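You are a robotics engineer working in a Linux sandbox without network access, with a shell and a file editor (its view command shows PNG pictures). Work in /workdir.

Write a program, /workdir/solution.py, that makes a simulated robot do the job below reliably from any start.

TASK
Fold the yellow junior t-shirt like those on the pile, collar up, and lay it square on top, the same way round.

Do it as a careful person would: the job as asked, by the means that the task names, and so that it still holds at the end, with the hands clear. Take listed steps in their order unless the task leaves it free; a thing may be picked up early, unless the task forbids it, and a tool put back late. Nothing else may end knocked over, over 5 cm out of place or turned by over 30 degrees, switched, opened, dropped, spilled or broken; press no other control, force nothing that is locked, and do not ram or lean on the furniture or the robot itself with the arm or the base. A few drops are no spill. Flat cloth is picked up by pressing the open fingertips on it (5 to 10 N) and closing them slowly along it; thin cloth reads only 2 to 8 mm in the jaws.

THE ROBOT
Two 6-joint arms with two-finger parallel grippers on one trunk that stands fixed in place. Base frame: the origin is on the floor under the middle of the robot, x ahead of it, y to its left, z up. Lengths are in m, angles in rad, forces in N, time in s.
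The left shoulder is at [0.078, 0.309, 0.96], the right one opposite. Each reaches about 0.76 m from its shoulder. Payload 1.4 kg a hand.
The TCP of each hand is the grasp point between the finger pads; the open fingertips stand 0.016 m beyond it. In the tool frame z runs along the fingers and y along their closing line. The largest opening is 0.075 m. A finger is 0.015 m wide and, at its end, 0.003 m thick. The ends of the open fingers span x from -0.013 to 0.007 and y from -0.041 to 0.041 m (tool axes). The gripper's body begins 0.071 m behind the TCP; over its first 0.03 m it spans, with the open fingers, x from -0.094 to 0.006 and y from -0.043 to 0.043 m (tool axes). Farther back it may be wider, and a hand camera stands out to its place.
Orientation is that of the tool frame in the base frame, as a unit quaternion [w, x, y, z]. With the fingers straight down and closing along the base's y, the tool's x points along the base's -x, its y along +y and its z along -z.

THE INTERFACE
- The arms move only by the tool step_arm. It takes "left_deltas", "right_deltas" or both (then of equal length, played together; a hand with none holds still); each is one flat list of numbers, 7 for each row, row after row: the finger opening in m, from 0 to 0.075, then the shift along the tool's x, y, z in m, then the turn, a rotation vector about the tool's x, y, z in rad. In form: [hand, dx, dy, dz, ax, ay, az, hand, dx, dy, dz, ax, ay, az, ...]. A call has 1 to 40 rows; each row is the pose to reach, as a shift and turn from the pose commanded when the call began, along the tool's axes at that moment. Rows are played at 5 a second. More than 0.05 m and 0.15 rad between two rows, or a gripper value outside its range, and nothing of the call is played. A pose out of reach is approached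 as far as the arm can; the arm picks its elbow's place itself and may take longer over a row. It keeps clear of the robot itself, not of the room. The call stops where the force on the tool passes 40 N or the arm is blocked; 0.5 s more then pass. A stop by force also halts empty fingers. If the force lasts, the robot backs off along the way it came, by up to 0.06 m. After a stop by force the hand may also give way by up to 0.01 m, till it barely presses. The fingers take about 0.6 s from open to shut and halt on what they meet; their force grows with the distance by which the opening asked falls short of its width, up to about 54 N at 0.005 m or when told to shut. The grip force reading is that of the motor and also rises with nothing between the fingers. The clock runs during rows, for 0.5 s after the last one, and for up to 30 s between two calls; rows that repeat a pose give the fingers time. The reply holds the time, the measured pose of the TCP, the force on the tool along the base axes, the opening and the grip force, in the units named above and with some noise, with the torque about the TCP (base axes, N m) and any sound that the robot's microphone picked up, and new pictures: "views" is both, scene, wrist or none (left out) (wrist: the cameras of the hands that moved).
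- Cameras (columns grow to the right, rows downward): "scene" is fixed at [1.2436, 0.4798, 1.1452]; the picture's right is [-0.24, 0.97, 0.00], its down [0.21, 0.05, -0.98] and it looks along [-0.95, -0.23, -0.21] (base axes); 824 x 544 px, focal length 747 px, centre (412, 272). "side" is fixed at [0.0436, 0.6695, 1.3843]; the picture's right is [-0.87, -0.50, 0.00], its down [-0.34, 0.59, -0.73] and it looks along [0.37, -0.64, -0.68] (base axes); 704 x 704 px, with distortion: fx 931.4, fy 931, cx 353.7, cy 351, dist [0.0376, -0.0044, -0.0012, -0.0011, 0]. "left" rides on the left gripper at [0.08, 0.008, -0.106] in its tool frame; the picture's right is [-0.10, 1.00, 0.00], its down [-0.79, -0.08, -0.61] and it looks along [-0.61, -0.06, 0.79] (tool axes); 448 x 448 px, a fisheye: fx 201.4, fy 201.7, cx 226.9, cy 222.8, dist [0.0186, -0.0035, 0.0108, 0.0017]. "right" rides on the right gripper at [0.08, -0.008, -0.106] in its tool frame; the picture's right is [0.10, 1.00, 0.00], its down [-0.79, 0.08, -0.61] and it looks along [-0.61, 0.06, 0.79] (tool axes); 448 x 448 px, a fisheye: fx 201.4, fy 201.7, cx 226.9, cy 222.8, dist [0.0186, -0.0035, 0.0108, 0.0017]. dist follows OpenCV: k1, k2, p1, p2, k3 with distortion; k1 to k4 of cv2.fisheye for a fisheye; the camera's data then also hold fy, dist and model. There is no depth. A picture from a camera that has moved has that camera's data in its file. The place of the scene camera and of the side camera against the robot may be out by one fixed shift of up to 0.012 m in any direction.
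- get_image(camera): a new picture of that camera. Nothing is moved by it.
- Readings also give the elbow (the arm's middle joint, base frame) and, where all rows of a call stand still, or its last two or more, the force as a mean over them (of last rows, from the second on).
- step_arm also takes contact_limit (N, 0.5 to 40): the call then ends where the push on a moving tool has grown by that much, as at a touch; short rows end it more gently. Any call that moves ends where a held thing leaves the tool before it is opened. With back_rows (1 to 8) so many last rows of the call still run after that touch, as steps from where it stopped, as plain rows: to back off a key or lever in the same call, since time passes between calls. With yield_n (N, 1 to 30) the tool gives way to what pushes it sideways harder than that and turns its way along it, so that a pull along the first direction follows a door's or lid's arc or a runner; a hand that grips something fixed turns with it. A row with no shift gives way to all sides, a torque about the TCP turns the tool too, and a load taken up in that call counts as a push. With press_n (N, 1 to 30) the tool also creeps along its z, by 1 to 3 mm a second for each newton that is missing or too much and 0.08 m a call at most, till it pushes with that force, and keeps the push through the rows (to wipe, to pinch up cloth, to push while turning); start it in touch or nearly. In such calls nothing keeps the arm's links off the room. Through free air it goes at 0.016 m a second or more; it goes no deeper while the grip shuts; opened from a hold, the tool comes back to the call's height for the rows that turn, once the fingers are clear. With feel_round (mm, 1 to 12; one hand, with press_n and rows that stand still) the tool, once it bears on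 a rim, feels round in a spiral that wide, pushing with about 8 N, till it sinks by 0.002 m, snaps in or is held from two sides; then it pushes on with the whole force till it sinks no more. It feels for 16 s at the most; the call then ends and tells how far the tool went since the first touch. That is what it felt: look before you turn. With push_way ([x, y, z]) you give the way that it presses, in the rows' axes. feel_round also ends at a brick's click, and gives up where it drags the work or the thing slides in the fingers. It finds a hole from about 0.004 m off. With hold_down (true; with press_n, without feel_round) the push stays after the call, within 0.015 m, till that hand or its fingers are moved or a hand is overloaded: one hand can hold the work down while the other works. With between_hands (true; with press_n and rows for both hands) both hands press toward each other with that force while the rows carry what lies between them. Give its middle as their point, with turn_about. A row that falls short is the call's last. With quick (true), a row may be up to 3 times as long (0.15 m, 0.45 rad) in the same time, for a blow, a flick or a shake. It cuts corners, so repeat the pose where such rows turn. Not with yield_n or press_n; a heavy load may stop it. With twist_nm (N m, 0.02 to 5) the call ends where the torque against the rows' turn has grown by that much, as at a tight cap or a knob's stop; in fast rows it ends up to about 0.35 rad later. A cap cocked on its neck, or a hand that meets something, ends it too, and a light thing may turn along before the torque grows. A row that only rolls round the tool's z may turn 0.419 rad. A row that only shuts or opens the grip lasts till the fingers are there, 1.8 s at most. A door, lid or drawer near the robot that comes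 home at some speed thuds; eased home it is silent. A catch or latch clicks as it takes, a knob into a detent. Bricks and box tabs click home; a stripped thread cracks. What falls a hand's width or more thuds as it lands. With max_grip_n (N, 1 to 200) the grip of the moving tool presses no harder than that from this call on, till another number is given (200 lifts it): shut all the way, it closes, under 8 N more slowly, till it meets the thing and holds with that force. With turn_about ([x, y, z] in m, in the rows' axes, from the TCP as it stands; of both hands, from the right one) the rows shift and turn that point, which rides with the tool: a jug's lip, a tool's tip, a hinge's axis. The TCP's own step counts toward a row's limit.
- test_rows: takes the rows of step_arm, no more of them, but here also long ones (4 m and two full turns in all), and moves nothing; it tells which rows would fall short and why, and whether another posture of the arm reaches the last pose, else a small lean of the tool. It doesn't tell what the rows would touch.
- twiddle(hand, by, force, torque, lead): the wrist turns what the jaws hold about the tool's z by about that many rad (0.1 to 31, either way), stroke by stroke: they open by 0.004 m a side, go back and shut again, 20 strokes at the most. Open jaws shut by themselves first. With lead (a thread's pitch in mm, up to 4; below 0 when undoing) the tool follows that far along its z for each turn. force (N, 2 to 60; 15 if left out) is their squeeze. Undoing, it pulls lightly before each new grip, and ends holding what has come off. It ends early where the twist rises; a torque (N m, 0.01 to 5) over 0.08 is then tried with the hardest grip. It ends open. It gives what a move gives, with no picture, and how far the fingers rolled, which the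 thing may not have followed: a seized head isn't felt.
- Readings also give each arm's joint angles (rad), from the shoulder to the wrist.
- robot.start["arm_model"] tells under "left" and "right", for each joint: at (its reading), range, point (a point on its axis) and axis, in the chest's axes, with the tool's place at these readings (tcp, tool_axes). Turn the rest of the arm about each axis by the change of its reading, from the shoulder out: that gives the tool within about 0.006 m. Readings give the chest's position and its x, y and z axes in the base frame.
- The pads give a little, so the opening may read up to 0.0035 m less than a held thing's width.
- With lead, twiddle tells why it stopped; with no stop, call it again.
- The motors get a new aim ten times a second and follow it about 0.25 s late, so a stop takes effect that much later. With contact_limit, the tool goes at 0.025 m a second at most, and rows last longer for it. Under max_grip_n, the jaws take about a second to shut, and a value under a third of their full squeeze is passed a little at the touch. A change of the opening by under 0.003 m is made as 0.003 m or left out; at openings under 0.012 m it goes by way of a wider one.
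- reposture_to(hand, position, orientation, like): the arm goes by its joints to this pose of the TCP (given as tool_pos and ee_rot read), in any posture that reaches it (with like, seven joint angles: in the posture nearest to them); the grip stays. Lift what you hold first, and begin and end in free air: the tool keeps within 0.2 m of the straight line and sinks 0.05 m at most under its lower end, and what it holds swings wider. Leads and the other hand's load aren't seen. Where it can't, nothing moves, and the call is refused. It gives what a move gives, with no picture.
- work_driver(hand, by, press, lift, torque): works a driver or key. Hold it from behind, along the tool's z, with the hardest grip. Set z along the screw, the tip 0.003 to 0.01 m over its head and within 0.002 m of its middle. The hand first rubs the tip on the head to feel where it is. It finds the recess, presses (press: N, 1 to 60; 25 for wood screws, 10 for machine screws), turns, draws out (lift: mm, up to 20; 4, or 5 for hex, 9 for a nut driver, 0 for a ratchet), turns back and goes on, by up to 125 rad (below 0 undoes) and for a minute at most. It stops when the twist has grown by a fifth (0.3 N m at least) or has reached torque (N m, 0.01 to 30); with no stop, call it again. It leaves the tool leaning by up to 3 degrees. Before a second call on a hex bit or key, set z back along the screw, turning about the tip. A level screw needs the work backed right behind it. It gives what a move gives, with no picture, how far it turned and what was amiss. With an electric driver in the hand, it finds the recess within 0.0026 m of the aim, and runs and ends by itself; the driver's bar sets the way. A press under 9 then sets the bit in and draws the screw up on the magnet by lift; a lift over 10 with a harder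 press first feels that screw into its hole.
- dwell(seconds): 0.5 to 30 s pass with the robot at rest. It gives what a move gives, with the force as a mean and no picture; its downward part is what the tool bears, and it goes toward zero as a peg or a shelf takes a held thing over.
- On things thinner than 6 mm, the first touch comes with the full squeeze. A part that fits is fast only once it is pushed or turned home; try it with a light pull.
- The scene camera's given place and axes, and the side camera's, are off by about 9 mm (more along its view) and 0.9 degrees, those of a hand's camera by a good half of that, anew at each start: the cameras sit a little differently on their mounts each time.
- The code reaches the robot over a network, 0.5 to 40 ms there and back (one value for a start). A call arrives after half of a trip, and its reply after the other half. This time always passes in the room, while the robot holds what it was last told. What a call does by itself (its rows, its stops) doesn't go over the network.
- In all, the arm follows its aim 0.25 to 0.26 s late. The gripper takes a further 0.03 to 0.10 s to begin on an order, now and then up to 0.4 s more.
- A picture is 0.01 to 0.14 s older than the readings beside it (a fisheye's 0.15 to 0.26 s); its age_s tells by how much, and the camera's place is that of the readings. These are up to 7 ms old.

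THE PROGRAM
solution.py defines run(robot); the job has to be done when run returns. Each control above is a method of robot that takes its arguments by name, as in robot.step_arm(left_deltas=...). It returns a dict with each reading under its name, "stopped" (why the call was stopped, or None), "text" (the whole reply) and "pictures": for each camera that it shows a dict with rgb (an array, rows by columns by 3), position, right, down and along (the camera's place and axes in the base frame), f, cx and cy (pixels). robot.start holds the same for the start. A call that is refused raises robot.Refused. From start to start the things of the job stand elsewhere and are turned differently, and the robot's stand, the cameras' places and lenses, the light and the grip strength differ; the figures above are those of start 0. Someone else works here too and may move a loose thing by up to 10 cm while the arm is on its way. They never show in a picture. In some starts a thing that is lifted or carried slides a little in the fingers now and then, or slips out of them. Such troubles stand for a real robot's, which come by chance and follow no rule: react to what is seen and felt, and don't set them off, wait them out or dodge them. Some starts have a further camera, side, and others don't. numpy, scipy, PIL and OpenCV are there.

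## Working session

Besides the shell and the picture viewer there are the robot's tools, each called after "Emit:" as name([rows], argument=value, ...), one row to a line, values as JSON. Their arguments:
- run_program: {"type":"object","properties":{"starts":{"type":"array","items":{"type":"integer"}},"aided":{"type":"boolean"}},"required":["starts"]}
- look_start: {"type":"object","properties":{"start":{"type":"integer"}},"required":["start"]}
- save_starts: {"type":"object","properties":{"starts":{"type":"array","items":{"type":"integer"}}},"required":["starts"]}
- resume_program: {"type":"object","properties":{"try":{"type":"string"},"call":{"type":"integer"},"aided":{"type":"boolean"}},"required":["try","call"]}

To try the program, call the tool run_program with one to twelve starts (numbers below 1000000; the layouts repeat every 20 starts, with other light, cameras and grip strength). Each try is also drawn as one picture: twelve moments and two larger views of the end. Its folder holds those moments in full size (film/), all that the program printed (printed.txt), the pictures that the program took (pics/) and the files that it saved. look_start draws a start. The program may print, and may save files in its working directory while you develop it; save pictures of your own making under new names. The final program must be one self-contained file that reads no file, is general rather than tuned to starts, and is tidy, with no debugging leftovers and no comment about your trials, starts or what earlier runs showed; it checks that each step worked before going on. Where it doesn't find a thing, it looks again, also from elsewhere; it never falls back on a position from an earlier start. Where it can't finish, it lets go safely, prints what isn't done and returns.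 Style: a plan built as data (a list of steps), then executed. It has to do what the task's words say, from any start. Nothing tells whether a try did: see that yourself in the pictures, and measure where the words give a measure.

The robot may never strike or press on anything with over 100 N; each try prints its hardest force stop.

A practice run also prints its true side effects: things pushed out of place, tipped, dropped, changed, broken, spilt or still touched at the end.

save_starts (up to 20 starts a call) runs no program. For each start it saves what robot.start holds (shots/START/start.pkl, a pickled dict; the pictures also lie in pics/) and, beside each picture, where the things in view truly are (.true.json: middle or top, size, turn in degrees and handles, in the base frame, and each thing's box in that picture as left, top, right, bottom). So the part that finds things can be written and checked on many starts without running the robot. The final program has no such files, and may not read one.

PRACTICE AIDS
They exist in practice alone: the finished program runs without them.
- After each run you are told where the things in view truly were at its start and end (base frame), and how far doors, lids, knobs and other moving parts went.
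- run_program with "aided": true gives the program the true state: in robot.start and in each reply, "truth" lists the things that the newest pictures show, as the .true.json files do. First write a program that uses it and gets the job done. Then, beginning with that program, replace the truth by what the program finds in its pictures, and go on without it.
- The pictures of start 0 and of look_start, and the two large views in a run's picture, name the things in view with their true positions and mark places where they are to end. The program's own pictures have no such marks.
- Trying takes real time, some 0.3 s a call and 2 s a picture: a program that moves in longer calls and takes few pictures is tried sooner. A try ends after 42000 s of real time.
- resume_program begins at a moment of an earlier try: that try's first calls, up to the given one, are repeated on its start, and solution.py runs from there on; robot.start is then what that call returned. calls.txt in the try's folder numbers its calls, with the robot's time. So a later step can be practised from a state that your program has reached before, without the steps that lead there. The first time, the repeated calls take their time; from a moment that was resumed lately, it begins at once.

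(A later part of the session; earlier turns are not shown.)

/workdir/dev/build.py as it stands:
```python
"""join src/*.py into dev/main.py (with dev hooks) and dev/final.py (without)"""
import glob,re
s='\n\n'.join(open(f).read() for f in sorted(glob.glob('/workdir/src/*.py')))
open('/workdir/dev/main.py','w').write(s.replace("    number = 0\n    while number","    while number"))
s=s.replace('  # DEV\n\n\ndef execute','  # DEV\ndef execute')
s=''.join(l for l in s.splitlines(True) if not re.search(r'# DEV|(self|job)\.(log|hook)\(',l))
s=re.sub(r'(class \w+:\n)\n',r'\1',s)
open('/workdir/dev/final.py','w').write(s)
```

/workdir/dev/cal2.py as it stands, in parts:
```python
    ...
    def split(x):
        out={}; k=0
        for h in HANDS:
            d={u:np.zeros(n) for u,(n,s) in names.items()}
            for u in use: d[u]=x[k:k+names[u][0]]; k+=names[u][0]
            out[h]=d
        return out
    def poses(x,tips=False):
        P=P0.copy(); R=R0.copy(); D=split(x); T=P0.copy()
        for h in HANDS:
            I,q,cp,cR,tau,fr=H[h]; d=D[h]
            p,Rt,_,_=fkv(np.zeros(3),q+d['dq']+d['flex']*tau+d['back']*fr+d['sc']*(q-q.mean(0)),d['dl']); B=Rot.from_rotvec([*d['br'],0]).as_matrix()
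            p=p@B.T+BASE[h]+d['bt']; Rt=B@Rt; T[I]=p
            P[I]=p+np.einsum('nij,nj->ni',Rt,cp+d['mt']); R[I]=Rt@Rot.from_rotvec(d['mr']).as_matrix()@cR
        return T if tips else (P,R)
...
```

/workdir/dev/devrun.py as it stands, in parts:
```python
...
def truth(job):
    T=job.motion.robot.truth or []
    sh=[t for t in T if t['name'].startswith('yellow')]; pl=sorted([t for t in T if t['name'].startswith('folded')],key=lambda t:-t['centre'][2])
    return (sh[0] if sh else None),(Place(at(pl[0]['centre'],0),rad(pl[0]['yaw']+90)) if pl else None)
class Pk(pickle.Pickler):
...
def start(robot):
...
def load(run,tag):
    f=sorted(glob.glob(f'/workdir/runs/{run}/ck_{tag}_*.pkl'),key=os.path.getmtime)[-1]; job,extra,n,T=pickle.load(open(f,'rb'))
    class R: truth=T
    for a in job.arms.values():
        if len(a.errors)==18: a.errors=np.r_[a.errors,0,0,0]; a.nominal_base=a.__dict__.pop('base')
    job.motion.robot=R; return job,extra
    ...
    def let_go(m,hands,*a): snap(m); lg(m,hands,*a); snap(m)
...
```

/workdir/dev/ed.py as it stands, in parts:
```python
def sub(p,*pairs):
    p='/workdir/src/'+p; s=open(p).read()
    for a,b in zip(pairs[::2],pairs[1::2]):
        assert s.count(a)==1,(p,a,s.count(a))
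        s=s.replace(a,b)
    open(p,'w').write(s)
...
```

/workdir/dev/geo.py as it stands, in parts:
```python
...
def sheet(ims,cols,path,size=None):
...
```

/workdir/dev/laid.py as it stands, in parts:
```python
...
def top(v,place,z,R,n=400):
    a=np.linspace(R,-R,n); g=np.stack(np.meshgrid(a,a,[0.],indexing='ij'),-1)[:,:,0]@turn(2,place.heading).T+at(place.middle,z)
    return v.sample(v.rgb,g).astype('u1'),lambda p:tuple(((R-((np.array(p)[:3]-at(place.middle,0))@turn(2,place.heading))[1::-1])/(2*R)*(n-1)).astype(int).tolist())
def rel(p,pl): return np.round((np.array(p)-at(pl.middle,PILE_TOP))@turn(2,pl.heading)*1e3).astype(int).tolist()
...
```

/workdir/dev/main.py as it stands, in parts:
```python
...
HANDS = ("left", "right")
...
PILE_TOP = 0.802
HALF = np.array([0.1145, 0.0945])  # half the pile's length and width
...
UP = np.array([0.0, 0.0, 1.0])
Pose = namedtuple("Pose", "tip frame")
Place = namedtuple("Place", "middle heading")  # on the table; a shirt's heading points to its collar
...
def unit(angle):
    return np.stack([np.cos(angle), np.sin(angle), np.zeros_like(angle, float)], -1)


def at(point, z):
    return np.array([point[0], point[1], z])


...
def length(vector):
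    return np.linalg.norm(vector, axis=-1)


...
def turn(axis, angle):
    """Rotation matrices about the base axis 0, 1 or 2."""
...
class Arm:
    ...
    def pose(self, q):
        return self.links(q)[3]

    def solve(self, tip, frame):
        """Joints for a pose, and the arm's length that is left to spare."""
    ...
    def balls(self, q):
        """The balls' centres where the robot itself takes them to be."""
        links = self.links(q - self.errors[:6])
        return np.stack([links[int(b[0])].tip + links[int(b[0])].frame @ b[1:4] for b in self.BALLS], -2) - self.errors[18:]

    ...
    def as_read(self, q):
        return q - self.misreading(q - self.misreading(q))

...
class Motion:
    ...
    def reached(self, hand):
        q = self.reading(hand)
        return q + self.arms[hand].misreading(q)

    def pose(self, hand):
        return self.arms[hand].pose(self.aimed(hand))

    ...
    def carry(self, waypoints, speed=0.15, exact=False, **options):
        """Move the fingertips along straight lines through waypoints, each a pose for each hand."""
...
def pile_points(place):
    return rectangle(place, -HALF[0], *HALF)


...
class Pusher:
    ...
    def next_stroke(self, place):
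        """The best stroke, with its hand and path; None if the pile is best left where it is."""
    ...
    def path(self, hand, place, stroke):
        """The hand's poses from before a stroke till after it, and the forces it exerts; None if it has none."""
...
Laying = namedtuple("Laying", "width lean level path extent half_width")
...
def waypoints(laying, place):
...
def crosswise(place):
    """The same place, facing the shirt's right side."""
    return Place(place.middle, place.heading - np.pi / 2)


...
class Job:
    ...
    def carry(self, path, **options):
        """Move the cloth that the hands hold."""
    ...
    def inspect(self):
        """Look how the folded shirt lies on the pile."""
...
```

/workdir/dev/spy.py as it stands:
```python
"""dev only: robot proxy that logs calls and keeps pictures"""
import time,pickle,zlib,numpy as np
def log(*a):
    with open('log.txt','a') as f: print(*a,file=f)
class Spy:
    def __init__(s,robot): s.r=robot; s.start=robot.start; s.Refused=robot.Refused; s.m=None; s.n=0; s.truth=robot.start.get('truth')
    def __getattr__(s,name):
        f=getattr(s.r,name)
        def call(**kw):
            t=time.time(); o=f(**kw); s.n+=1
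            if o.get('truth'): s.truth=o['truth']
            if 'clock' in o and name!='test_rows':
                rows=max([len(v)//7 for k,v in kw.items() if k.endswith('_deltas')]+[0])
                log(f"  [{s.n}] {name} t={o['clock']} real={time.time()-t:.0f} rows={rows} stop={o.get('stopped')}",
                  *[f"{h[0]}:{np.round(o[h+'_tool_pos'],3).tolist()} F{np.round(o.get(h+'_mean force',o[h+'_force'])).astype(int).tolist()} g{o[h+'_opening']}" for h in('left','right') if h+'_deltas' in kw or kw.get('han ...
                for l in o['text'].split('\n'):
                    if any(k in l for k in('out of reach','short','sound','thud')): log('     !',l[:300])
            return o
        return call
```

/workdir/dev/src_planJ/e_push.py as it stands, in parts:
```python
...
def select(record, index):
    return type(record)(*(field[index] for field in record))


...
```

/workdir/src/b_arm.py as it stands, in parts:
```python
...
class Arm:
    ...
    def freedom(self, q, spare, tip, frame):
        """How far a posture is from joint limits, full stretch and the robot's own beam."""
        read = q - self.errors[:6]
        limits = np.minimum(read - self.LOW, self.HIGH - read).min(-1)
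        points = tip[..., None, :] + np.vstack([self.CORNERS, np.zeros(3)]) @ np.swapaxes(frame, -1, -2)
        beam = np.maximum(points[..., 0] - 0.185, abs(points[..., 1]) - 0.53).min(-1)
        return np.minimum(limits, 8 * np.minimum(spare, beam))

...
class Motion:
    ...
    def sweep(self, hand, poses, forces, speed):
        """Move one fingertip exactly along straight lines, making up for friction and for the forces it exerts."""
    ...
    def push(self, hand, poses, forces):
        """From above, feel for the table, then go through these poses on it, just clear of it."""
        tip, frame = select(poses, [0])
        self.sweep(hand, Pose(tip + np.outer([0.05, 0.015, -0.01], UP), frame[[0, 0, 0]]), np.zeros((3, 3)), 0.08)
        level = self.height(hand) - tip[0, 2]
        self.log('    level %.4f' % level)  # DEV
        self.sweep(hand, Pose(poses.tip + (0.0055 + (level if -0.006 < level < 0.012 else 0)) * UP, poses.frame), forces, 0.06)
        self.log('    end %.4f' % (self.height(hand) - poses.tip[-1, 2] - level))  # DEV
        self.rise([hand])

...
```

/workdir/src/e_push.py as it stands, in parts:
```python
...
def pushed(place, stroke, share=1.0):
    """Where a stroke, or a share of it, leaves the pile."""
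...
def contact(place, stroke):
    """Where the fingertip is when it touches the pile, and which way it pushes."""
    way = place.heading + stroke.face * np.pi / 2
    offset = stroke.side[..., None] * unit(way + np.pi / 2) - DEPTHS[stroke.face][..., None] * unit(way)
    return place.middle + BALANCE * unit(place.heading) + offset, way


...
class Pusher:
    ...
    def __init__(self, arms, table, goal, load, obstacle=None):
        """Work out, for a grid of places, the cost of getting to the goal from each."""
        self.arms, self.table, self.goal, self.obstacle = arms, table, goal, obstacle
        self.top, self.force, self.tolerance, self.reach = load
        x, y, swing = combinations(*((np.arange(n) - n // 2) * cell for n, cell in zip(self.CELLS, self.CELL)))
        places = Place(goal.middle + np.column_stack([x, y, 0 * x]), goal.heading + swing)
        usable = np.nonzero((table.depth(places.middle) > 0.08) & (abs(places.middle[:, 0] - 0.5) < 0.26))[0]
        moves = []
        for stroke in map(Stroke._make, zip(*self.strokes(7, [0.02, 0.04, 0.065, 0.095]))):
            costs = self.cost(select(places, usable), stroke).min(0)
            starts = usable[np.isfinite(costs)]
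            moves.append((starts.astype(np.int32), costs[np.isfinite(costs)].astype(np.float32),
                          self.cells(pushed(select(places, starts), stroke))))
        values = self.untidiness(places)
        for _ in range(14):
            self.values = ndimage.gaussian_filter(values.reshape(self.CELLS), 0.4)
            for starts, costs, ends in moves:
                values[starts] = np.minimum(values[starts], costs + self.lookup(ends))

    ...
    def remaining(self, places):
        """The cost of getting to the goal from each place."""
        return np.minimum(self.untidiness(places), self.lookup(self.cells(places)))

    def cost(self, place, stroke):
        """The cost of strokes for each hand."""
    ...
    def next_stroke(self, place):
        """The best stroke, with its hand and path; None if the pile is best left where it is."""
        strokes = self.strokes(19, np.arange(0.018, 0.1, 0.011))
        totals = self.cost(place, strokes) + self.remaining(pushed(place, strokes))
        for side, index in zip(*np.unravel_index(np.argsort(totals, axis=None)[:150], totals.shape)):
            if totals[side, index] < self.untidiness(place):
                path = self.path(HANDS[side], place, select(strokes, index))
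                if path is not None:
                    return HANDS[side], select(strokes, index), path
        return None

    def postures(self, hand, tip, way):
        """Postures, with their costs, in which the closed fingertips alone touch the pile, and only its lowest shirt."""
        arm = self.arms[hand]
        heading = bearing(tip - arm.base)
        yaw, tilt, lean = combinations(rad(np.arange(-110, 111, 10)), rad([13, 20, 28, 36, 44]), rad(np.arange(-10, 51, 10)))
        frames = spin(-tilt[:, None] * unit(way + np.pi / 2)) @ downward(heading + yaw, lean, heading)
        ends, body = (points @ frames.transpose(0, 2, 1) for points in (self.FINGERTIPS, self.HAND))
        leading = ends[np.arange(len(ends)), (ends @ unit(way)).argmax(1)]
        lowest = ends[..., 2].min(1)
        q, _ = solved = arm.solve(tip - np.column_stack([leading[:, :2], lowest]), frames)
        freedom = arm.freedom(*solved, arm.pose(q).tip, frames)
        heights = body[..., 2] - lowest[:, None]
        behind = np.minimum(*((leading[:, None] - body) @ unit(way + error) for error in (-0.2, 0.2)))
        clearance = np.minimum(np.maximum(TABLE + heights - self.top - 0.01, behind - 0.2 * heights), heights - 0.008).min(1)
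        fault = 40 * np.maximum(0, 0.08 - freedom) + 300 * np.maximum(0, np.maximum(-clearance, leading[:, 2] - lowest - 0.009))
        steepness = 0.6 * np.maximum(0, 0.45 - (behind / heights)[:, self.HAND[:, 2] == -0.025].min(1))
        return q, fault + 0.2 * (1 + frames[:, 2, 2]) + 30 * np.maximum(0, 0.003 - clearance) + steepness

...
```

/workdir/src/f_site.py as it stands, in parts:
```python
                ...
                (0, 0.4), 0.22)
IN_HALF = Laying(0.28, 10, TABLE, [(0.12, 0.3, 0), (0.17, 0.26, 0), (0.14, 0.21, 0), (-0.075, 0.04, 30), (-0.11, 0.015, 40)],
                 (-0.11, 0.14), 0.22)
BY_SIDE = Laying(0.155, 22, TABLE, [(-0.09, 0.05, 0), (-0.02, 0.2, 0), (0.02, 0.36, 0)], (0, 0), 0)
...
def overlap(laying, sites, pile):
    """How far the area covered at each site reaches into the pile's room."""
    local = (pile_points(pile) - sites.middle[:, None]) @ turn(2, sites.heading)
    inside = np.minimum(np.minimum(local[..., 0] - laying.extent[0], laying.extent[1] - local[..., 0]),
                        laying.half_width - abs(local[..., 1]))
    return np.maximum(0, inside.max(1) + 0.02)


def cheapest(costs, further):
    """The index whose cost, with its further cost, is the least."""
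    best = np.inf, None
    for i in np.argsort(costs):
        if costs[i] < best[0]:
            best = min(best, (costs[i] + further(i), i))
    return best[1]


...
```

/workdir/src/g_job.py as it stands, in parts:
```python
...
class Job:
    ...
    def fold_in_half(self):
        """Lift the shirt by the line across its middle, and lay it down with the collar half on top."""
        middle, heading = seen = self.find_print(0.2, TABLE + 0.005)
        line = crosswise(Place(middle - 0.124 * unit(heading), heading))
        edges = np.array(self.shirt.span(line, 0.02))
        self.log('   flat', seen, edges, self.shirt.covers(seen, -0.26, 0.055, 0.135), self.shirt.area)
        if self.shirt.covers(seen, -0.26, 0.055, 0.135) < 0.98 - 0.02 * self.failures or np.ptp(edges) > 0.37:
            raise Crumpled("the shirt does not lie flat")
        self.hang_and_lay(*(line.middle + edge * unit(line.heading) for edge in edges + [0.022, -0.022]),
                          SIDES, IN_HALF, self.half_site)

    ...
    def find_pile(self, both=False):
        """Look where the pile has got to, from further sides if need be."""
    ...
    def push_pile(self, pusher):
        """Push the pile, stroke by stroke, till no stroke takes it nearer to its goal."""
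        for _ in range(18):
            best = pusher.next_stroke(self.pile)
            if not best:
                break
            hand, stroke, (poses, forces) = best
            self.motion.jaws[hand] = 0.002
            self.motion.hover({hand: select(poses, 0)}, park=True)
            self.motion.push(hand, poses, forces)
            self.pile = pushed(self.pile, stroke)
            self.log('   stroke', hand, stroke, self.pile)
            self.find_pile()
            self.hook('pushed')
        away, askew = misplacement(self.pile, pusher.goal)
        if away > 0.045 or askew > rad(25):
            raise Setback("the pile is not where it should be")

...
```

View /workdir/v/s.png

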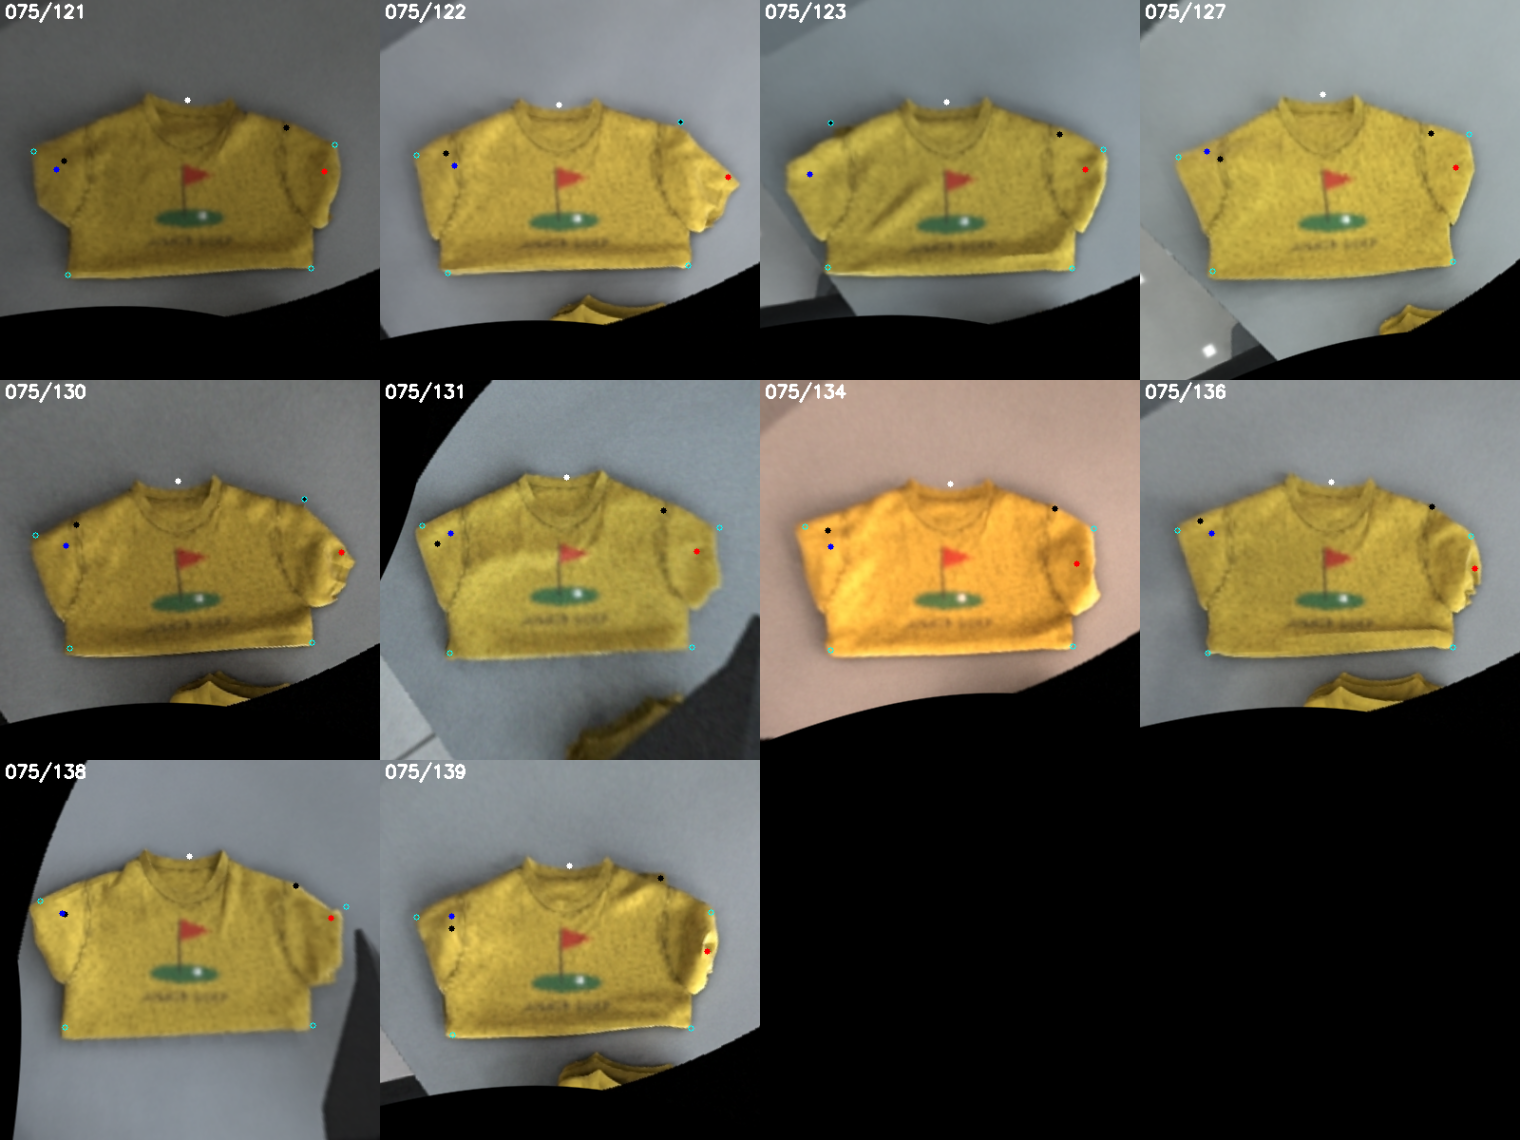

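```bash
cd /workdir
cat > /tmp/t.py <<'E'
import sys; sys.path.insert(0,'/workdir/dev')
from devrun import *
job,_=load('075_start131','laid'); pu=job.way_back; 
job.pile=Place(np.array([.435,-.347,0]),rad(76))
hand,st,(poses,f)=pu.next_stroke(job.pile); arm=job.arms[hand]; q=arm.solve(*poses)[0]
print(st,'tip',poses.tip[0],'q',q[0],'corners',(poses.tip[0]+arm.CORNERS@poses.frame[0].T).round(3).tolist())
b=arm.balls(q[0]); print((b[:,0]-arm.BALLS[:,4]).round(3)[5:],(b[:,2]-arm.BALLS[:,4]).round(3)[5:], arm.errors[18:])
p=arm.pose(arm.as_read(q[0])); print((p.tip-arm.errors[18:]+arm.CORNERS@p.frame.T).round(3).tolist())
E
python3 /tmp/t.py; grep CK runs/075_start127/log.txt; grep -A12 ">> fold_onto" runs/075_start127/log.txt | cut -c1-150 | tail -3;  grep -B3 -A5 "CK hang8" runs/075_start127/log.txt | cut -c1-170; grep -B1 -A12 "SETBACK" runs/075_start123/log.txt | grep -v "^  \[" | cut -c1-250
```

```text
Stroke(face=np.int64(3), side=np.float64(0.064), distance=np.float64(0.073)) tip [ 0.331 -0.254  0.741] q [ 0.7    0.645  2.897 -0.916 -0.598 -0.984] corners [[0.229, -0.316, 0.852], [0.209, -0.199, 0.776], [0.304, -0.197, 0.864], [0.261, -0.149, 0.813]]
[0.139 0.126 0.169 0.211 0.2   0.22  0.259 0.253 0.203 0.274 0.313] [0.953 0.865 0.82  0.868 0.801 0.755 0.799 0.785 0.811 0.753 0.739] [0.018 0.004 0.009]
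[[0.215, -0.308, 0.835], [0.208, -0.183, 0.771], [0.293, -0.195, 0.869], [0.258, -0.14, 0.82]]
== CK heap call 11 t=49.0
== CK hang2 call 23 t=71.4
== CK hem call 29 t=86.5
== CK hang4 call 36 t=100.6
== CK print call 75 t=219.6
== CK hang6 call 84 t=237.8
== CK print call 92 t=262.4
== CK hang8 call 98 t=281.9
== CK laid call 104 t=299.9
>> SETBACK Setback('a move ended early (stopped in row 11 (right hand): the force on the tool passed its limit at 57 N (the readings are from after the stop); the commanded pose is now the measured one)')
>> SETBACK Setback('a move ended early (stopped in row 11 (right hand): the force on the tool passed its limit at 54 N (the readings are from after the stop); the commanded pose is now the measured one)')
>> SETBACK Setback('a move ended early (stopped in row 11 (right hand): the force on the tool passed its limit at 57 N (the readings are from after the stop); the commanded pose is now the measured one)')
  [94] step_arm t=270.4 real=2 rows=7 stop=None l:[0.488, 0.172, 0.79] F[-3, 1, 1] g0.0738 r:[0.377, 0.052, 0.785] F[0, 0, 2] g0.0744
  [95] step_arm t=271.5 real=15 rows=3 stop=None l:[0.49, 0.17, 0.762] F[0, 0, 7] g0.0738 r:[0.38, 0.06, 0.763] F[-2, -2, 6] g0.0744
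  [96] step_arm t=275.9 real=120 rows=8 stop=None l:[0.483, 0.173, 0.76] F[2, 1, 10] g0.006 r:[0.379, 0.062, 0.761] F[0, 0, 10] g0.006
  [96] step_arm t=275.9 real=120 rows=8 stop=None l:[0.483, 0.173, 0.76] F[2, 1, 10] g0.006 r:[0.379, 0.062, 0.761] F[0, 0, 10] g0.006
   took [0.006, 0.006]
  [97] step_arm t=281.9 real=173 rows=26 stop=None l:[0.43, -0.177, 1.152] F[3, -4, 1] g0.0062 r:[0.32, -0.286, 1.148] F[-1, 2, -4] g0.0057
== CK hang8 call 98 t=281.9
  [99] step_arm t=287.9 real=152 rows=27 stop=None l:[0.415, -0.157, 0.861] F[1, -3, 1] g0.0061 r:[0.312, -0.267, 0.852] F[-2, -1, 1] g0.0055
  [100] step_arm t=289.2 real=29 rows=3 stop=None l:[0.414, -0.156, 0.86] F[1, -1, 1] g0.0251 r:[0.31, -0.268, 0.85] F[-2, -1, -1] g0.0244
  [101] step_arm t=290.4 real=19 rows=3 stop=None l:[0.401, -0.115, 0.874] F[1, -2, -2] g0.0251 r:[0.287, -0.268, 0.893] F[0, -1, -2] g0.0244
  [102] step_arm t=291.3 real=8 rows=2 stop=None l:[0.397, -0.11, 0.916] F[-1, -1, -3] g0.0251 r:[0.287, -0.268, 0.912] F[-2, -1, -2] g0.0244
>> inspect
   flat Place(middle=array([0.55 , 0.058, 0.   ]), heading=np.float64(-0.048863105477413626)) [-0.146  0.123] 0.9653418124006359 0.09880799999999999
>> SETBACK Crumpled('the shirt does not lie flat')
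>> open_out
  truth open 0.70 hem [[0.293, 0.184, 0.705], [0.316, -0.02, 0.742]] sleeves [[0.556, -0.075, 0.741], [0.574, 0.217, 0.741]] neck [0.673, 0.098, 0.745] corners [[0.281, 0.196, 0.702], [0.293, -0.051, 0.74], [0.602, -0.093, 0.749], [0.583, 0.242, 0.77
== CK heap call 93 t=284.7
   take cost 0.12
   took [0.0035, 0.004]
```

```bash
cd /workdir && python3 - <<'E'
import sys; sys.path.insert(0,'dev')
from ed import *
sub('e_push.py',"freedom = arm.freedom(*solved, arm.pose(q).tip, frames)","freedom = np.minimum(arm.freedom(*solved, arm.pose(q).tip, frames), 2.8 - q[:, 2])",
"        self.top, self.force, self.tolerance, self.reach = load\n","        self.top, self.force, self.tolerance, self.reach = load\n        self.failed = []  # where strokes began that came to grief\n",
"        totals = self.cost(place, strokes) + self.remaining(pushed(place, strokes))\n","""        totals = self.cost(place, strokes) + self.remaining(pushed(place, strokes))
        for tip in self.failed:
            totals += length(contact(place, strokes)[0] - tip) < 0.04
""")
sub('b_arm.py',"""        self.sweep(hand, Pose(tip + np.outer([0.05, 0.015, -0.01], UP), frame[[0, 0, 0]]), np.zeros((3, 3)), 0.08)
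""","""        for heights, speed in (([0.05, 0.018], 0.1), ([-0.009], 0.03)):
            self.sweep(hand, Pose(tip + np.outer(heights, UP), frame[[0] * len(heights)]), np.zeros((len(heights), 3)), speed)
""")
sub('g_job.py',"""            self.motion.push(hand, poses, forces)
""","""            pusher.failed.append(contact(self.pile, stroke)[0])
            self.motion.push(hand, poses, forces)
            pusher.failed.pop()
""","""        for _ in range(18):
""","""        if self.failures:
            self.find_pile()
        for _ in range(18):
""","SIDES, IN_HALF, self.half_site)","SIDES, IN_HALF, clear_of(self.pile, IN_HALF, self.half_site))")
sub('f_site.py',"(-0.075, 0.04, 30), (-0.11, 0.015, 40)],\n                 (-0.11, 0.14), 0.22)","(-0.075, 0.04, 20), (-0.11, 0.02, 22)],\n                 (-0.155, 0.14), 0.22)",
"def cheapest(","""def clear_of(pile, laying, site):
    \"\"\"The site, moved ahead as far as the pile's true place calls for.\"\"\"
    sites = Place(site.middle + np.outer(np.arange(0, 0.061, 0.01), unit(site.heading)), np.full(7, site.heading))
    return select(sites, overlap(laying, sites, pile).argmin())


def cheapest(""")
E
grep -n "def laid" -A2 src/g_job.py; python3 dev/build.py; cd dev; timeout 560 python3 t_plan.py 1 2 3 5 7 8 9 10 11 12 13 14 15 16 17 18 19 | sed 's/S1.* A / A /'
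```

```text
157:    def laid(self, laying, site):
158-        self.middle, self.heading = site.middle + np.mean(laying.extent) * unit(site.heading), site.heading
159-
1 pile (0.47 -0.47 7)  A (0.51 0.02 55) B (0.43 -0.32 80) cost 0.99 3+1s
    out r1:0.06 r1:0.10 r0:0.04 r2:0.05 left 0.012 0 | back r2:0.06 r3:0.08 r3:0.02 left 0.012 0
2 pile (0.44 -0.32 -24)  A (0.47 0.10 55) B (0.43 -0.24 50) cost 1.10 3+1s
    out r1:0.06 r3:0.03 r1:0.04 left 0.005 5 | back r3:0.05 r1:0.04 r3:0.06 left 0.003 2
3 pile (0.51 -0.53 -12)  A (0.51 0.02 55) B (0.43 -0.32 70) cost 1.12 2+1s
    out r1:0.10 r1:0.06 r1:0.10 r1:0.08 r3:0.02 l2:0.10 left 0.022 1 | back r3:0.07 r3:0.08 r3:0.10 left 0.005 3
5 pile (0.47 -0.35 12)  A (0.51 0.06 45) B (0.43 -0.28 50) cost 0.85 3+1s
    out r1:0.08 left 0.008 4 | back l3:0.08 left 0.000 0
7 pile (0.56 -0.33 -13)  A (0.51 0.06 45) B (0.43 -0.28 59) cost 0.99 2+1s
    out r1:0.10 r1:0.10 r3:0.02 l2:0.05 l2:0.10 left 0.009 0 | back r3:0.07 r0:0.07 left 0.011 5
8 pile (0.55 -0.47 -25)  A (0.51 0.02 55) B (0.43 -0.32 80) cost 1.02 2+1s
    out r1:0.07 r1:0.10 r1:0.10 r1:0.07 l2:0.08 r2:0.10 left 0.017 2 | back r2:0.04 l3:0.06 r3:0.06 r0:0.07 left 0.009 6
9 pile (0.39 -0.27 13)  A (0.51 0.06 55) B (0.40 -0.24 59) cost 1.11 4+1s
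    out r3:0.04 r1:0.04 r0:0.04 left 0.003 1 | back r1:0.04 l3:0.05 left 0.007 1
10 pile (0.43 -0.31 -2)  A (0.47 0.10 55) B (0.43 -0.24 50) cost 1.08 3+1s
    out r1:0.06 r0:0.02 left 0.008 6 | back r1:0.02 l3:0.08 left 0.011 0
11 pile (0.54 -0.44 31)  A (0.51 0.06 55) B (0.46 -0.32 80) cost 0.81 3+1s
    out r0:0.10 r0:0.10 r0:0.10 r0:0.05 r0:0.06 l2:0.10 l2:0.10 l2:0.06 left 0.004 1 | back r2:0.06 l3:0.02 r3:0.10 left 0.008 1
12 pile (0.48 -0.48 4)  A (0.51 0.02 55) B (0.43 -0.32 80) cost 1.06 3+1s
    out r1:0.08 r1:0.10 r0:0.03 l2:0.04 left 0.005 3 | back r2:0.05 r3:0.08 r3:0.04 left 0.004 0
13 pile (0.50 -0.15 -14)  A (0.51 0.02 55) B (0.43 -0.32 80) cost 1.01 2+1s
    out l3:0.04 r1:0.05 l3:0.04 l2:0.07 l2:0.10 left 0.006 1 | back r0:0.10 r1:0.07 r1:0.03 r0:0.02 left 0.001 0
14 pile (0.29 -0.42 13)  A (0.51 0.02 55) B (0.40 -0.32 80) cost 1.01 3+1s
    out r3:0.10 r3:0.03 r1:0.10 r1:0.10 r1:0.07 l3:0.08 r2:0.03 r0:0.06 left 0.003 0 | back r2:0.07 r2:0.10 r1:0.02 left 0.001 0
15 pile (0.39 -0.39 32)  A (0.51 -0.02 55) B (0.40 -0.32 59) cost 1.13 3+1s
    out r1:0.03 r0:0.04 left 0.011 3 | back r2:0.04 l3:0.03 left 0.001 0
16 pile (0.48 -0.34 -4)  A (0.47 0.10 55) B (0.43 -0.24 59) cost 0.84 3+1s
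    out r1:0.06 r1:0.06 left 0.015 6 | back l3:0.05 r3:0.07 left 0.002 1
17 pile (0.47 -0.22 14)  A (0.47 0.06 55) B (0.43 -0.28 59) cost 0.85 4+1s
    out r1:0.04 l3:0.04 l2:0.08 left 0.002 2 | back r0:0.05 r1:0.03 left 0.011 2
18 pile (0.64 -0.13 71)  A (0.44 0.18 35) B (0.58 -0.20 80) cost 1.09 2+1s
    out l2:0.05 r0:0.06 r0:0.05 l2:0.08 l2:0.05 left 0.009 0 | back r3:0.03 r0:0.07 left 0.004 1
19 pile (0.45 -0.47 -28)  A (0.51 0.06 45) B (0.43 -0.28 59) cost 1.13 2+1s
    out r1:0.10 r1:0.08 r0:0.02 left 0.008 1 | back r3:0.07 r3:0.07 r3:0.05 left 0.005 1
```

```bash
cd /workdir && cat >> dev/devrun.py <<'E'

def lay(job,path,film=False,speed=.11,width=.16,lean=20,**kw):
    """from the 'hang' checkpoint of the last fold"""
    m=job.motion; mid=(m.pose('left').tip+m.pose('right').tip)/2; u=unit(job.pile.heading)
    goal=Place(job.pile.middle+((mid-job.pile.middle)@u)*u,job.pile.heading)
    W=waypoints(Laying(width,lean,PILE_TOP,path,(0,0),0),crosswise(goal))
    for part in ([[w] for w in W] if film else [W]):
        job.carry(part,speed=speed,exact=True,**kw)
        if film:
            for c in('right','scene'): m.robot.get_image(camera=c)
            log('   at',*[np.round((m.arms[h].pose(m.reached(h)).tip-at(job.pile.middle,PILE_TOP))@turn(2,job.pile.heading-np.pi/2),3) for h in HANDS],*[np.round(np.degrees(np.arcsin(m.pose(h).frame[:,2]@unit(job.pile.heading-np.pi/2)))) for h in HANDS])
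    m.let_go(HANDS,.025); job.middle,job.top_print=job.pile.middle,(np.zeros(3),0.); job.inspect()
E
cat > solution.py <<'E'
import sys; sys.path.insert(0,'/workdir/dev')
from devrun import *
def run(robot):
    job,_=start(robot)
    lay(job,[((-0.015, 0.025), 0.265, 50), ((0.03, 0.057), (0.235, 0.24), 50),((0.07, 0.09), (0.205, 0.215), 50),((0.122, 0.135), (0.16, 0.175), 50), (0.085, (0.135, 0.15), 50), (0.03,(.1,.11),52),(-0.03, 0.07, 55),(-0.07, 0.035, 55)],film=True)
E
```

```text
(no output)
```

Emit:
resume_program(try="075_start127", call=98, aided=true)

```text
start 127: the program ran to its end; ended at 305 s after 29 calls; force stops 0; side effects: junior pile was pushed out of place; picture: runs/076_start127/film.png
truly, at the start (base frame, m): yellow junior t-shirt middle [0.558, 0.028, 0.77], its own corners (two of the hem, then the upper outer ends) [[0.527, 0.009, 0.742], [0.574, 0.01, 0.742], [0.632, -0.026, 0.741], [0.509, 0.11, 0.741]], the middle of its top edge [0.606, 0.072, 0.741], 20% lying open; folded yellow t-shirt middle [0.557, -0.33, 0.792], turned -103.0 degrees; folded yellow t-shirt middle [0.555, -0.336, 0.771], turned -102.0 degrees; folded yellow t-shirt middle [0.559, -0.341, 0.75], turned -105.0 degrees
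truly, at the end (base frame, m): yellow junior t-shirt middle [0.419, -0.267, 0.818], its own corners (two of the hem, then the upper outer ends) [[0.437, -0.187, 0.811], [0.473, -0.255, 0.812], [0.448, -0.26, 0.811], [0.454, -0.264, 0.827]], the middle of its top edge [0.508, -0.18, 0.8], 33% lying open; folded yellow t-shirt middle [0.422, -0.262, 0.792], turned -46.0 degrees; folded yellow t-shirt middle [0.441, -0.244, 0.771], turned -41.0 degrees; folded yellow t-shirt middle [0.446, -0.238, 0.75], turned -42.0 degrees
```

```bash
cd /workdir; cat > dev/film.py <<'E'
#!/usr/bin/env python3
"""film.py RUN [size]: right-wrist and scene pictures of a filmed lay"""
from devrun import *
from geo import sheet,Image
import json
d=glob.glob(f'/workdir/runs/{int(sys.argv[1]):03d}_start*')[0]; job,_=load(os.path.basename(d),'laid'); _,pl=truth(job)
print(*[l for l in open(d+'/log.txt') if l.startswith('   at')])
S=sorted(glob.glob(d+'/pics/*scene.png')); R=sorted(glob.glob(d+'/pics/*right.png'))[:len(S)]; ims=[]
for f in R: ims.append(np.array(Image.open(f).convert('RGB')))
for f in S:
    c=json.load(open(f[:-4]+'.json')); v=at(pl.middle,.88)-c['position']; z=v@c['along']; px=(c['cx']+c['f']*(v@c['right'])/z,c['cy']+c['f']*(v@c['down'])/z); n=int(c['f']*.36/z)
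    ims.append(cv2.resize(cv2.getRectSubPix(np.array(Image.open(f).convert('RGB')),(n,n),px),(448,448),interpolation=cv2.INTER_CUBIC))
sheet(ims,4,'/workdir/v/s.png',int(sys.argv[2]) if len(sys.argv)>2 else 380)
E
rm -f v/s.png; python3 dev/film.py 76
```

```text
   at [-0.016  0.063  0.259] [ 0.023 -0.08   0.265] 46.0 44.0
    at [0.027 0.062 0.23 ] [ 0.054 -0.084  0.24 ] 52.0 46.0
    at [0.067 0.061 0.197] [ 0.088 -0.085  0.214] 56.0 43.0
    at [0.12  0.06  0.155] [ 0.133 -0.086  0.172] 64.0 46.0
    at [0.086 0.062 0.145] [ 0.083 -0.087  0.147] 52.0 43.0
    at [0.031 0.067 0.102] [ 0.032 -0.081  0.115] 45.0 44.0
    at [-0.03   0.066  0.068] [-0.029 -0.084  0.072] 51.0 33.0
    at [-0.072  0.066  0.03 ] [-0.067 -0.084  0.038] 54.0 17.0
```

View /workdir/v/s.png

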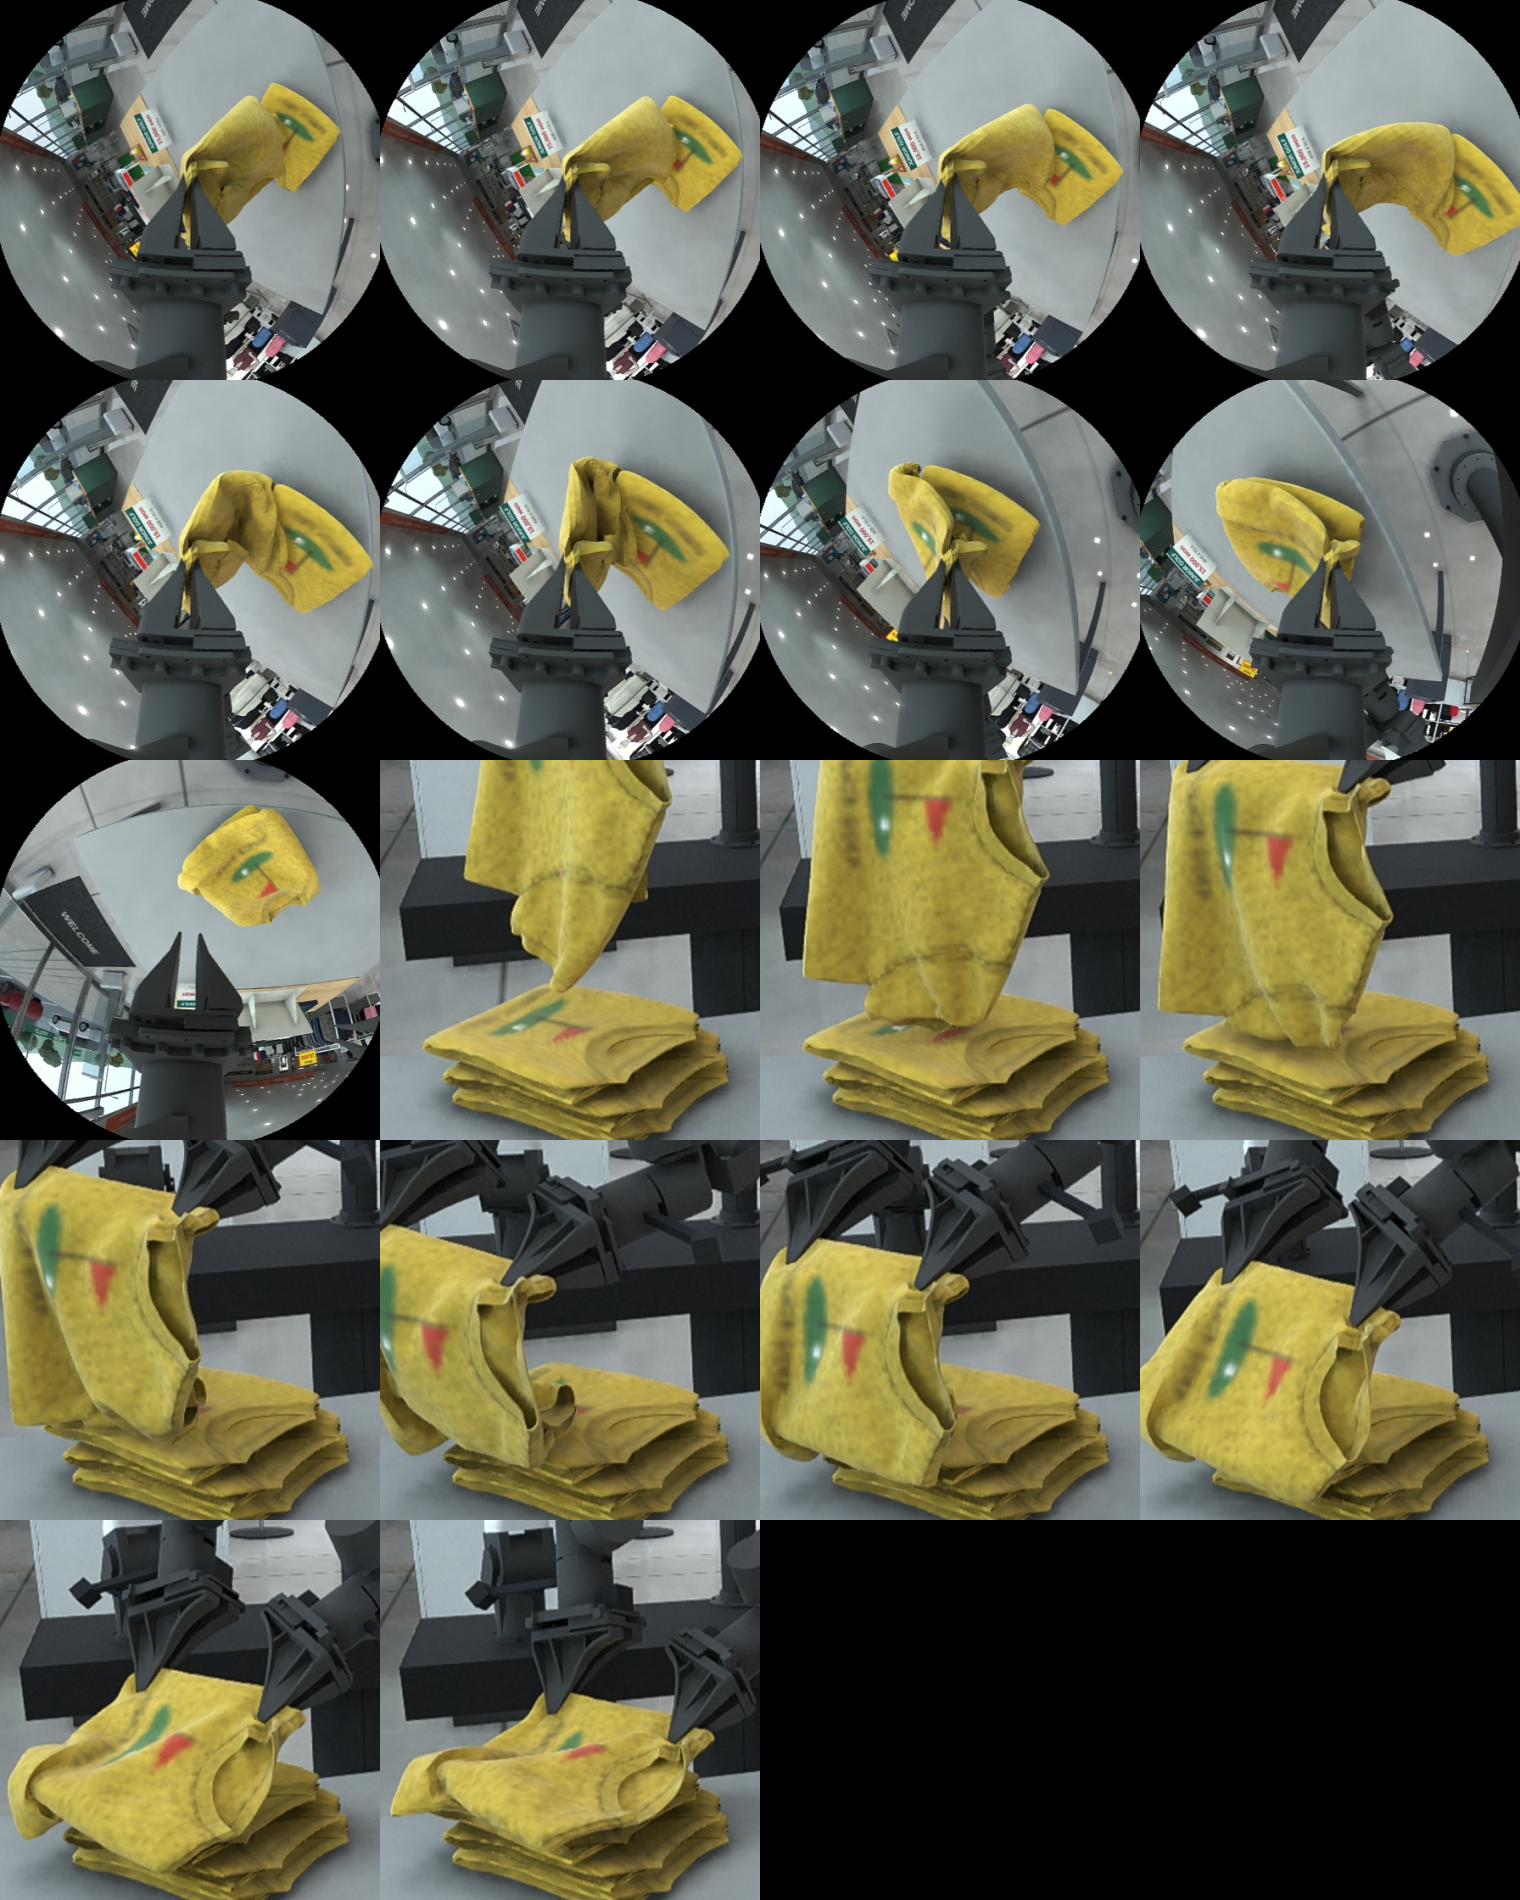

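```bash
cd /workdir
python3 - <<'E'
s=open('dev/devrun.py').read()
s=s.replace("    W=waypoints(Laying(width,lean,PILE_TOP,path,(0,0),0),crosswise(goal))\n","    W=[waypoints(Laying(width,lean,PILE_TOP,[p[:3]],(0,0),0),crosswise(Place(goal.middle+(p[3] if len(p)>3 else 0)*u,goal.heading)))[0] for p in path]\n")
s=s.replace("for c in('right','scene'): m.robot.get_image(camera=c)\n            log","m.robot.get_image(camera='scene')\n            log")
open('dev/devrun.py','w').write(s)
open('dev/film.py','w').write('''#!/usr/bin/env python3
"""film.py size RUN..: scene pictures of a filmed lay and the top view"""
from devrun import *
from geo import sheet,Image
from laid import top,rel
import json
ims=[]
for r in sys.argv[2:]:
  d=glob.glob(f'/workdir/runs/{int(r):03d}_start*')[0]; job,_=load(os.path.basename(d),'laid'); sh,pl=truth(job)
  for f in sorted(glob.glob(d+'/pics/*scene.png'))[-7:]:
    c=json.load(open(f[:-4]+'.json')); v=at(pl.middle+.03*unit(pl.heading-np.pi/2),.87)-c['position']; z=v@c['along']; px=(c['cx']+c['f']*(v@c['right'])/z,c['cy']+c['f']*(v@c['down'])/z); n=int(c['f']*.36/z)
    ims.append(cv2.resize(cv2.getRectSubPix(np.array(Image.open(f).convert('RGB')),(n,n),px),(400,400),interpolation=cv2.INTER_CUBIC))
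  v=min(job.calibration.views[-4:],key=lambda v:length(at(v.position-job.middle,0))); im,px=top(v,pl,.825,.16)
  cv2.polylines(im,[np.array([px(p) for p in pile_points(pl)[[0,2,8,6]]])],True,(255,0,255),1); cv2.putText(im,r,(5,18),0,.6,(255,255,255),2); ims.append(im)
  print(r,'mid',rel(sh['centre'],pl),'corners',[rel(p,pl) for p in sh['corners']],'top',sh['top_z'])
sheet(ims,4,'/workdir/v/s.png',int(sys.argv[1]))
''')
E
cat > solution.py <<'E'
import sys; sys.path.insert(0,'/workdir/dev')
from devrun import *
def run(robot):
    job,_=start(robot)
    lay(job,[(-.055,.30,45,.015),(.015,.225,50,.02),(.065,.185,50,.02),(.11,.16,50,.02),(.085,.135,50,.015),(.03,.105,52,.005),(-.03,.07,55),(-.07,.035,55)],film=True)
E
```

```text
(no output)
```

Emit:
resume_program(try="075_start127", call=98, aided=true)

```text
start 127: the program ran to its end; ended at 306 s after 21 calls; force stops 0; side effects: junior pile was pushed out of place; picture: runs/077_start127/film.png
truly, at the start (base frame, m): yellow junior t-shirt middle [0.558, 0.028, 0.77], its own corners (two of the hem, then the upper outer ends) [[0.527, 0.009, 0.742], [0.574, 0.01, 0.742], [0.632, -0.026, 0.741], [0.509, 0.11, 0.741]], the middle of its top edge [0.606, 0.072, 0.741], 20% lying open; folded yellow t-shirt middle [0.557, -0.33, 0.792], turned -103.0 degrees; folded yellow t-shirt middle [0.555, -0.336, 0.771], turned -102.0 degrees; folded yellow t-shirt middle [0.559, -0.341, 0.75], turned -105.0 degrees
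truly, at the end (base frame, m): yellow junior t-shirt middle [0.42, -0.252, 0.818], its own corners (two of the hem, then the upper outer ends) [[0.435, -0.183, 0.811], [0.48, -0.213, 0.813], [0.434, -0.228, 0.803], [0.466, -0.249, 0.819]], the middle of its top edge [0.506, -0.169, 0.793], 30% lying open; folded yellow t-shirt middle [0.422, -0.262, 0.792], turned -46.0 degrees; folded yellow t-shirt middle [0.441, -0.244, 0.771], turned -41.0 degrees; folded yellow t-shirt middle [0.446, -0.238, 0.75], turned -42.0 degrees
```

```bash
cd /workdir; rm -f v/s.png; python3 dev/film.py 300 77
```

```text
77 mid [6, 9, 16] corners [[113, 92, 15], [-96, 92, 35], [-110, -49, 40], [116, -87, 9]] top 0.851
```

View /workdir/v/s.png

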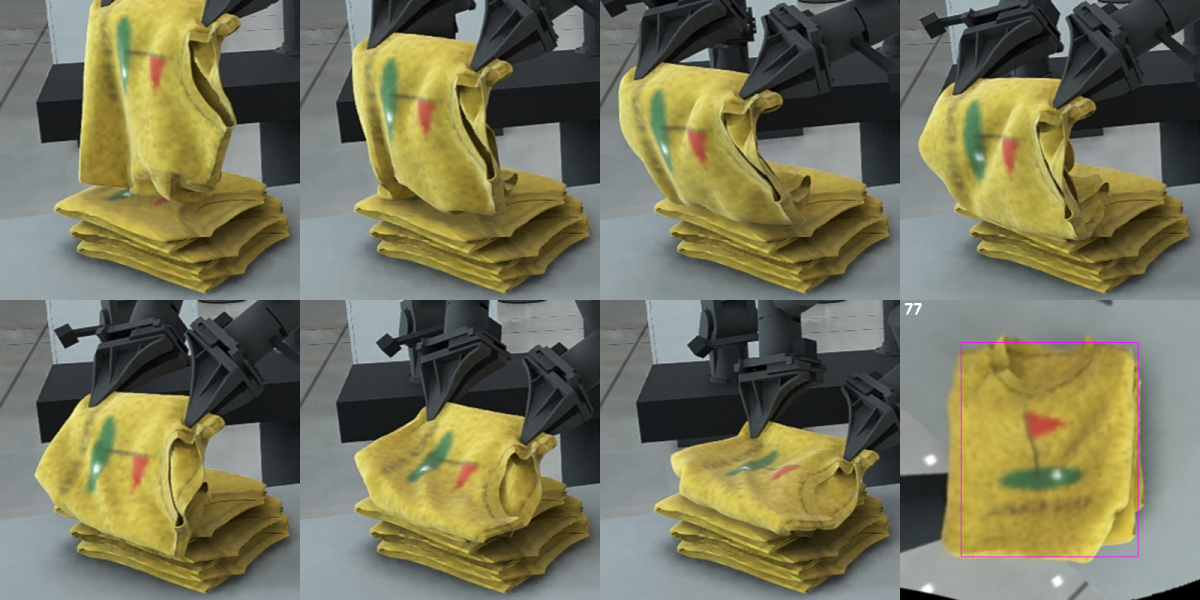

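```bash
cd /workdir
cat >> dev/devrun.py <<'E'
def runno(): return int(os.path.basename(os.getcwd()).split('_')[0])
E
cat > solution.py <<'E'
import sys; sys.path.insert(0,'/workdir/dev')
from devrun import *
END=[(-.03,.07,55),(-.07,.035,55)]
X={78:[(-.05,(.29,.26),45,.015),((-.01,-.02),(.25,.218),50,.02),((.06,.07),(.205,.192),50,.02),((.122,.155),(.165,.172),50,.02),((.085,.10),.135,50,.015),(.03,.10,52,.005)]+END,
79:[(-.04,.29,45,.015),((.01,.04),(.25,.235),50,.02),((.06,.09),(.205,.2),50,.02),((.11,.125),(.17,.185),50,.02),((.06,.07),(.145,.16),50,.015),(.02,.11,52,.005)]+END}
def run(robot):
    job,_=start(robot)
    lay(job,X[runno()],film=True)
E
```

```text
(no output)
```

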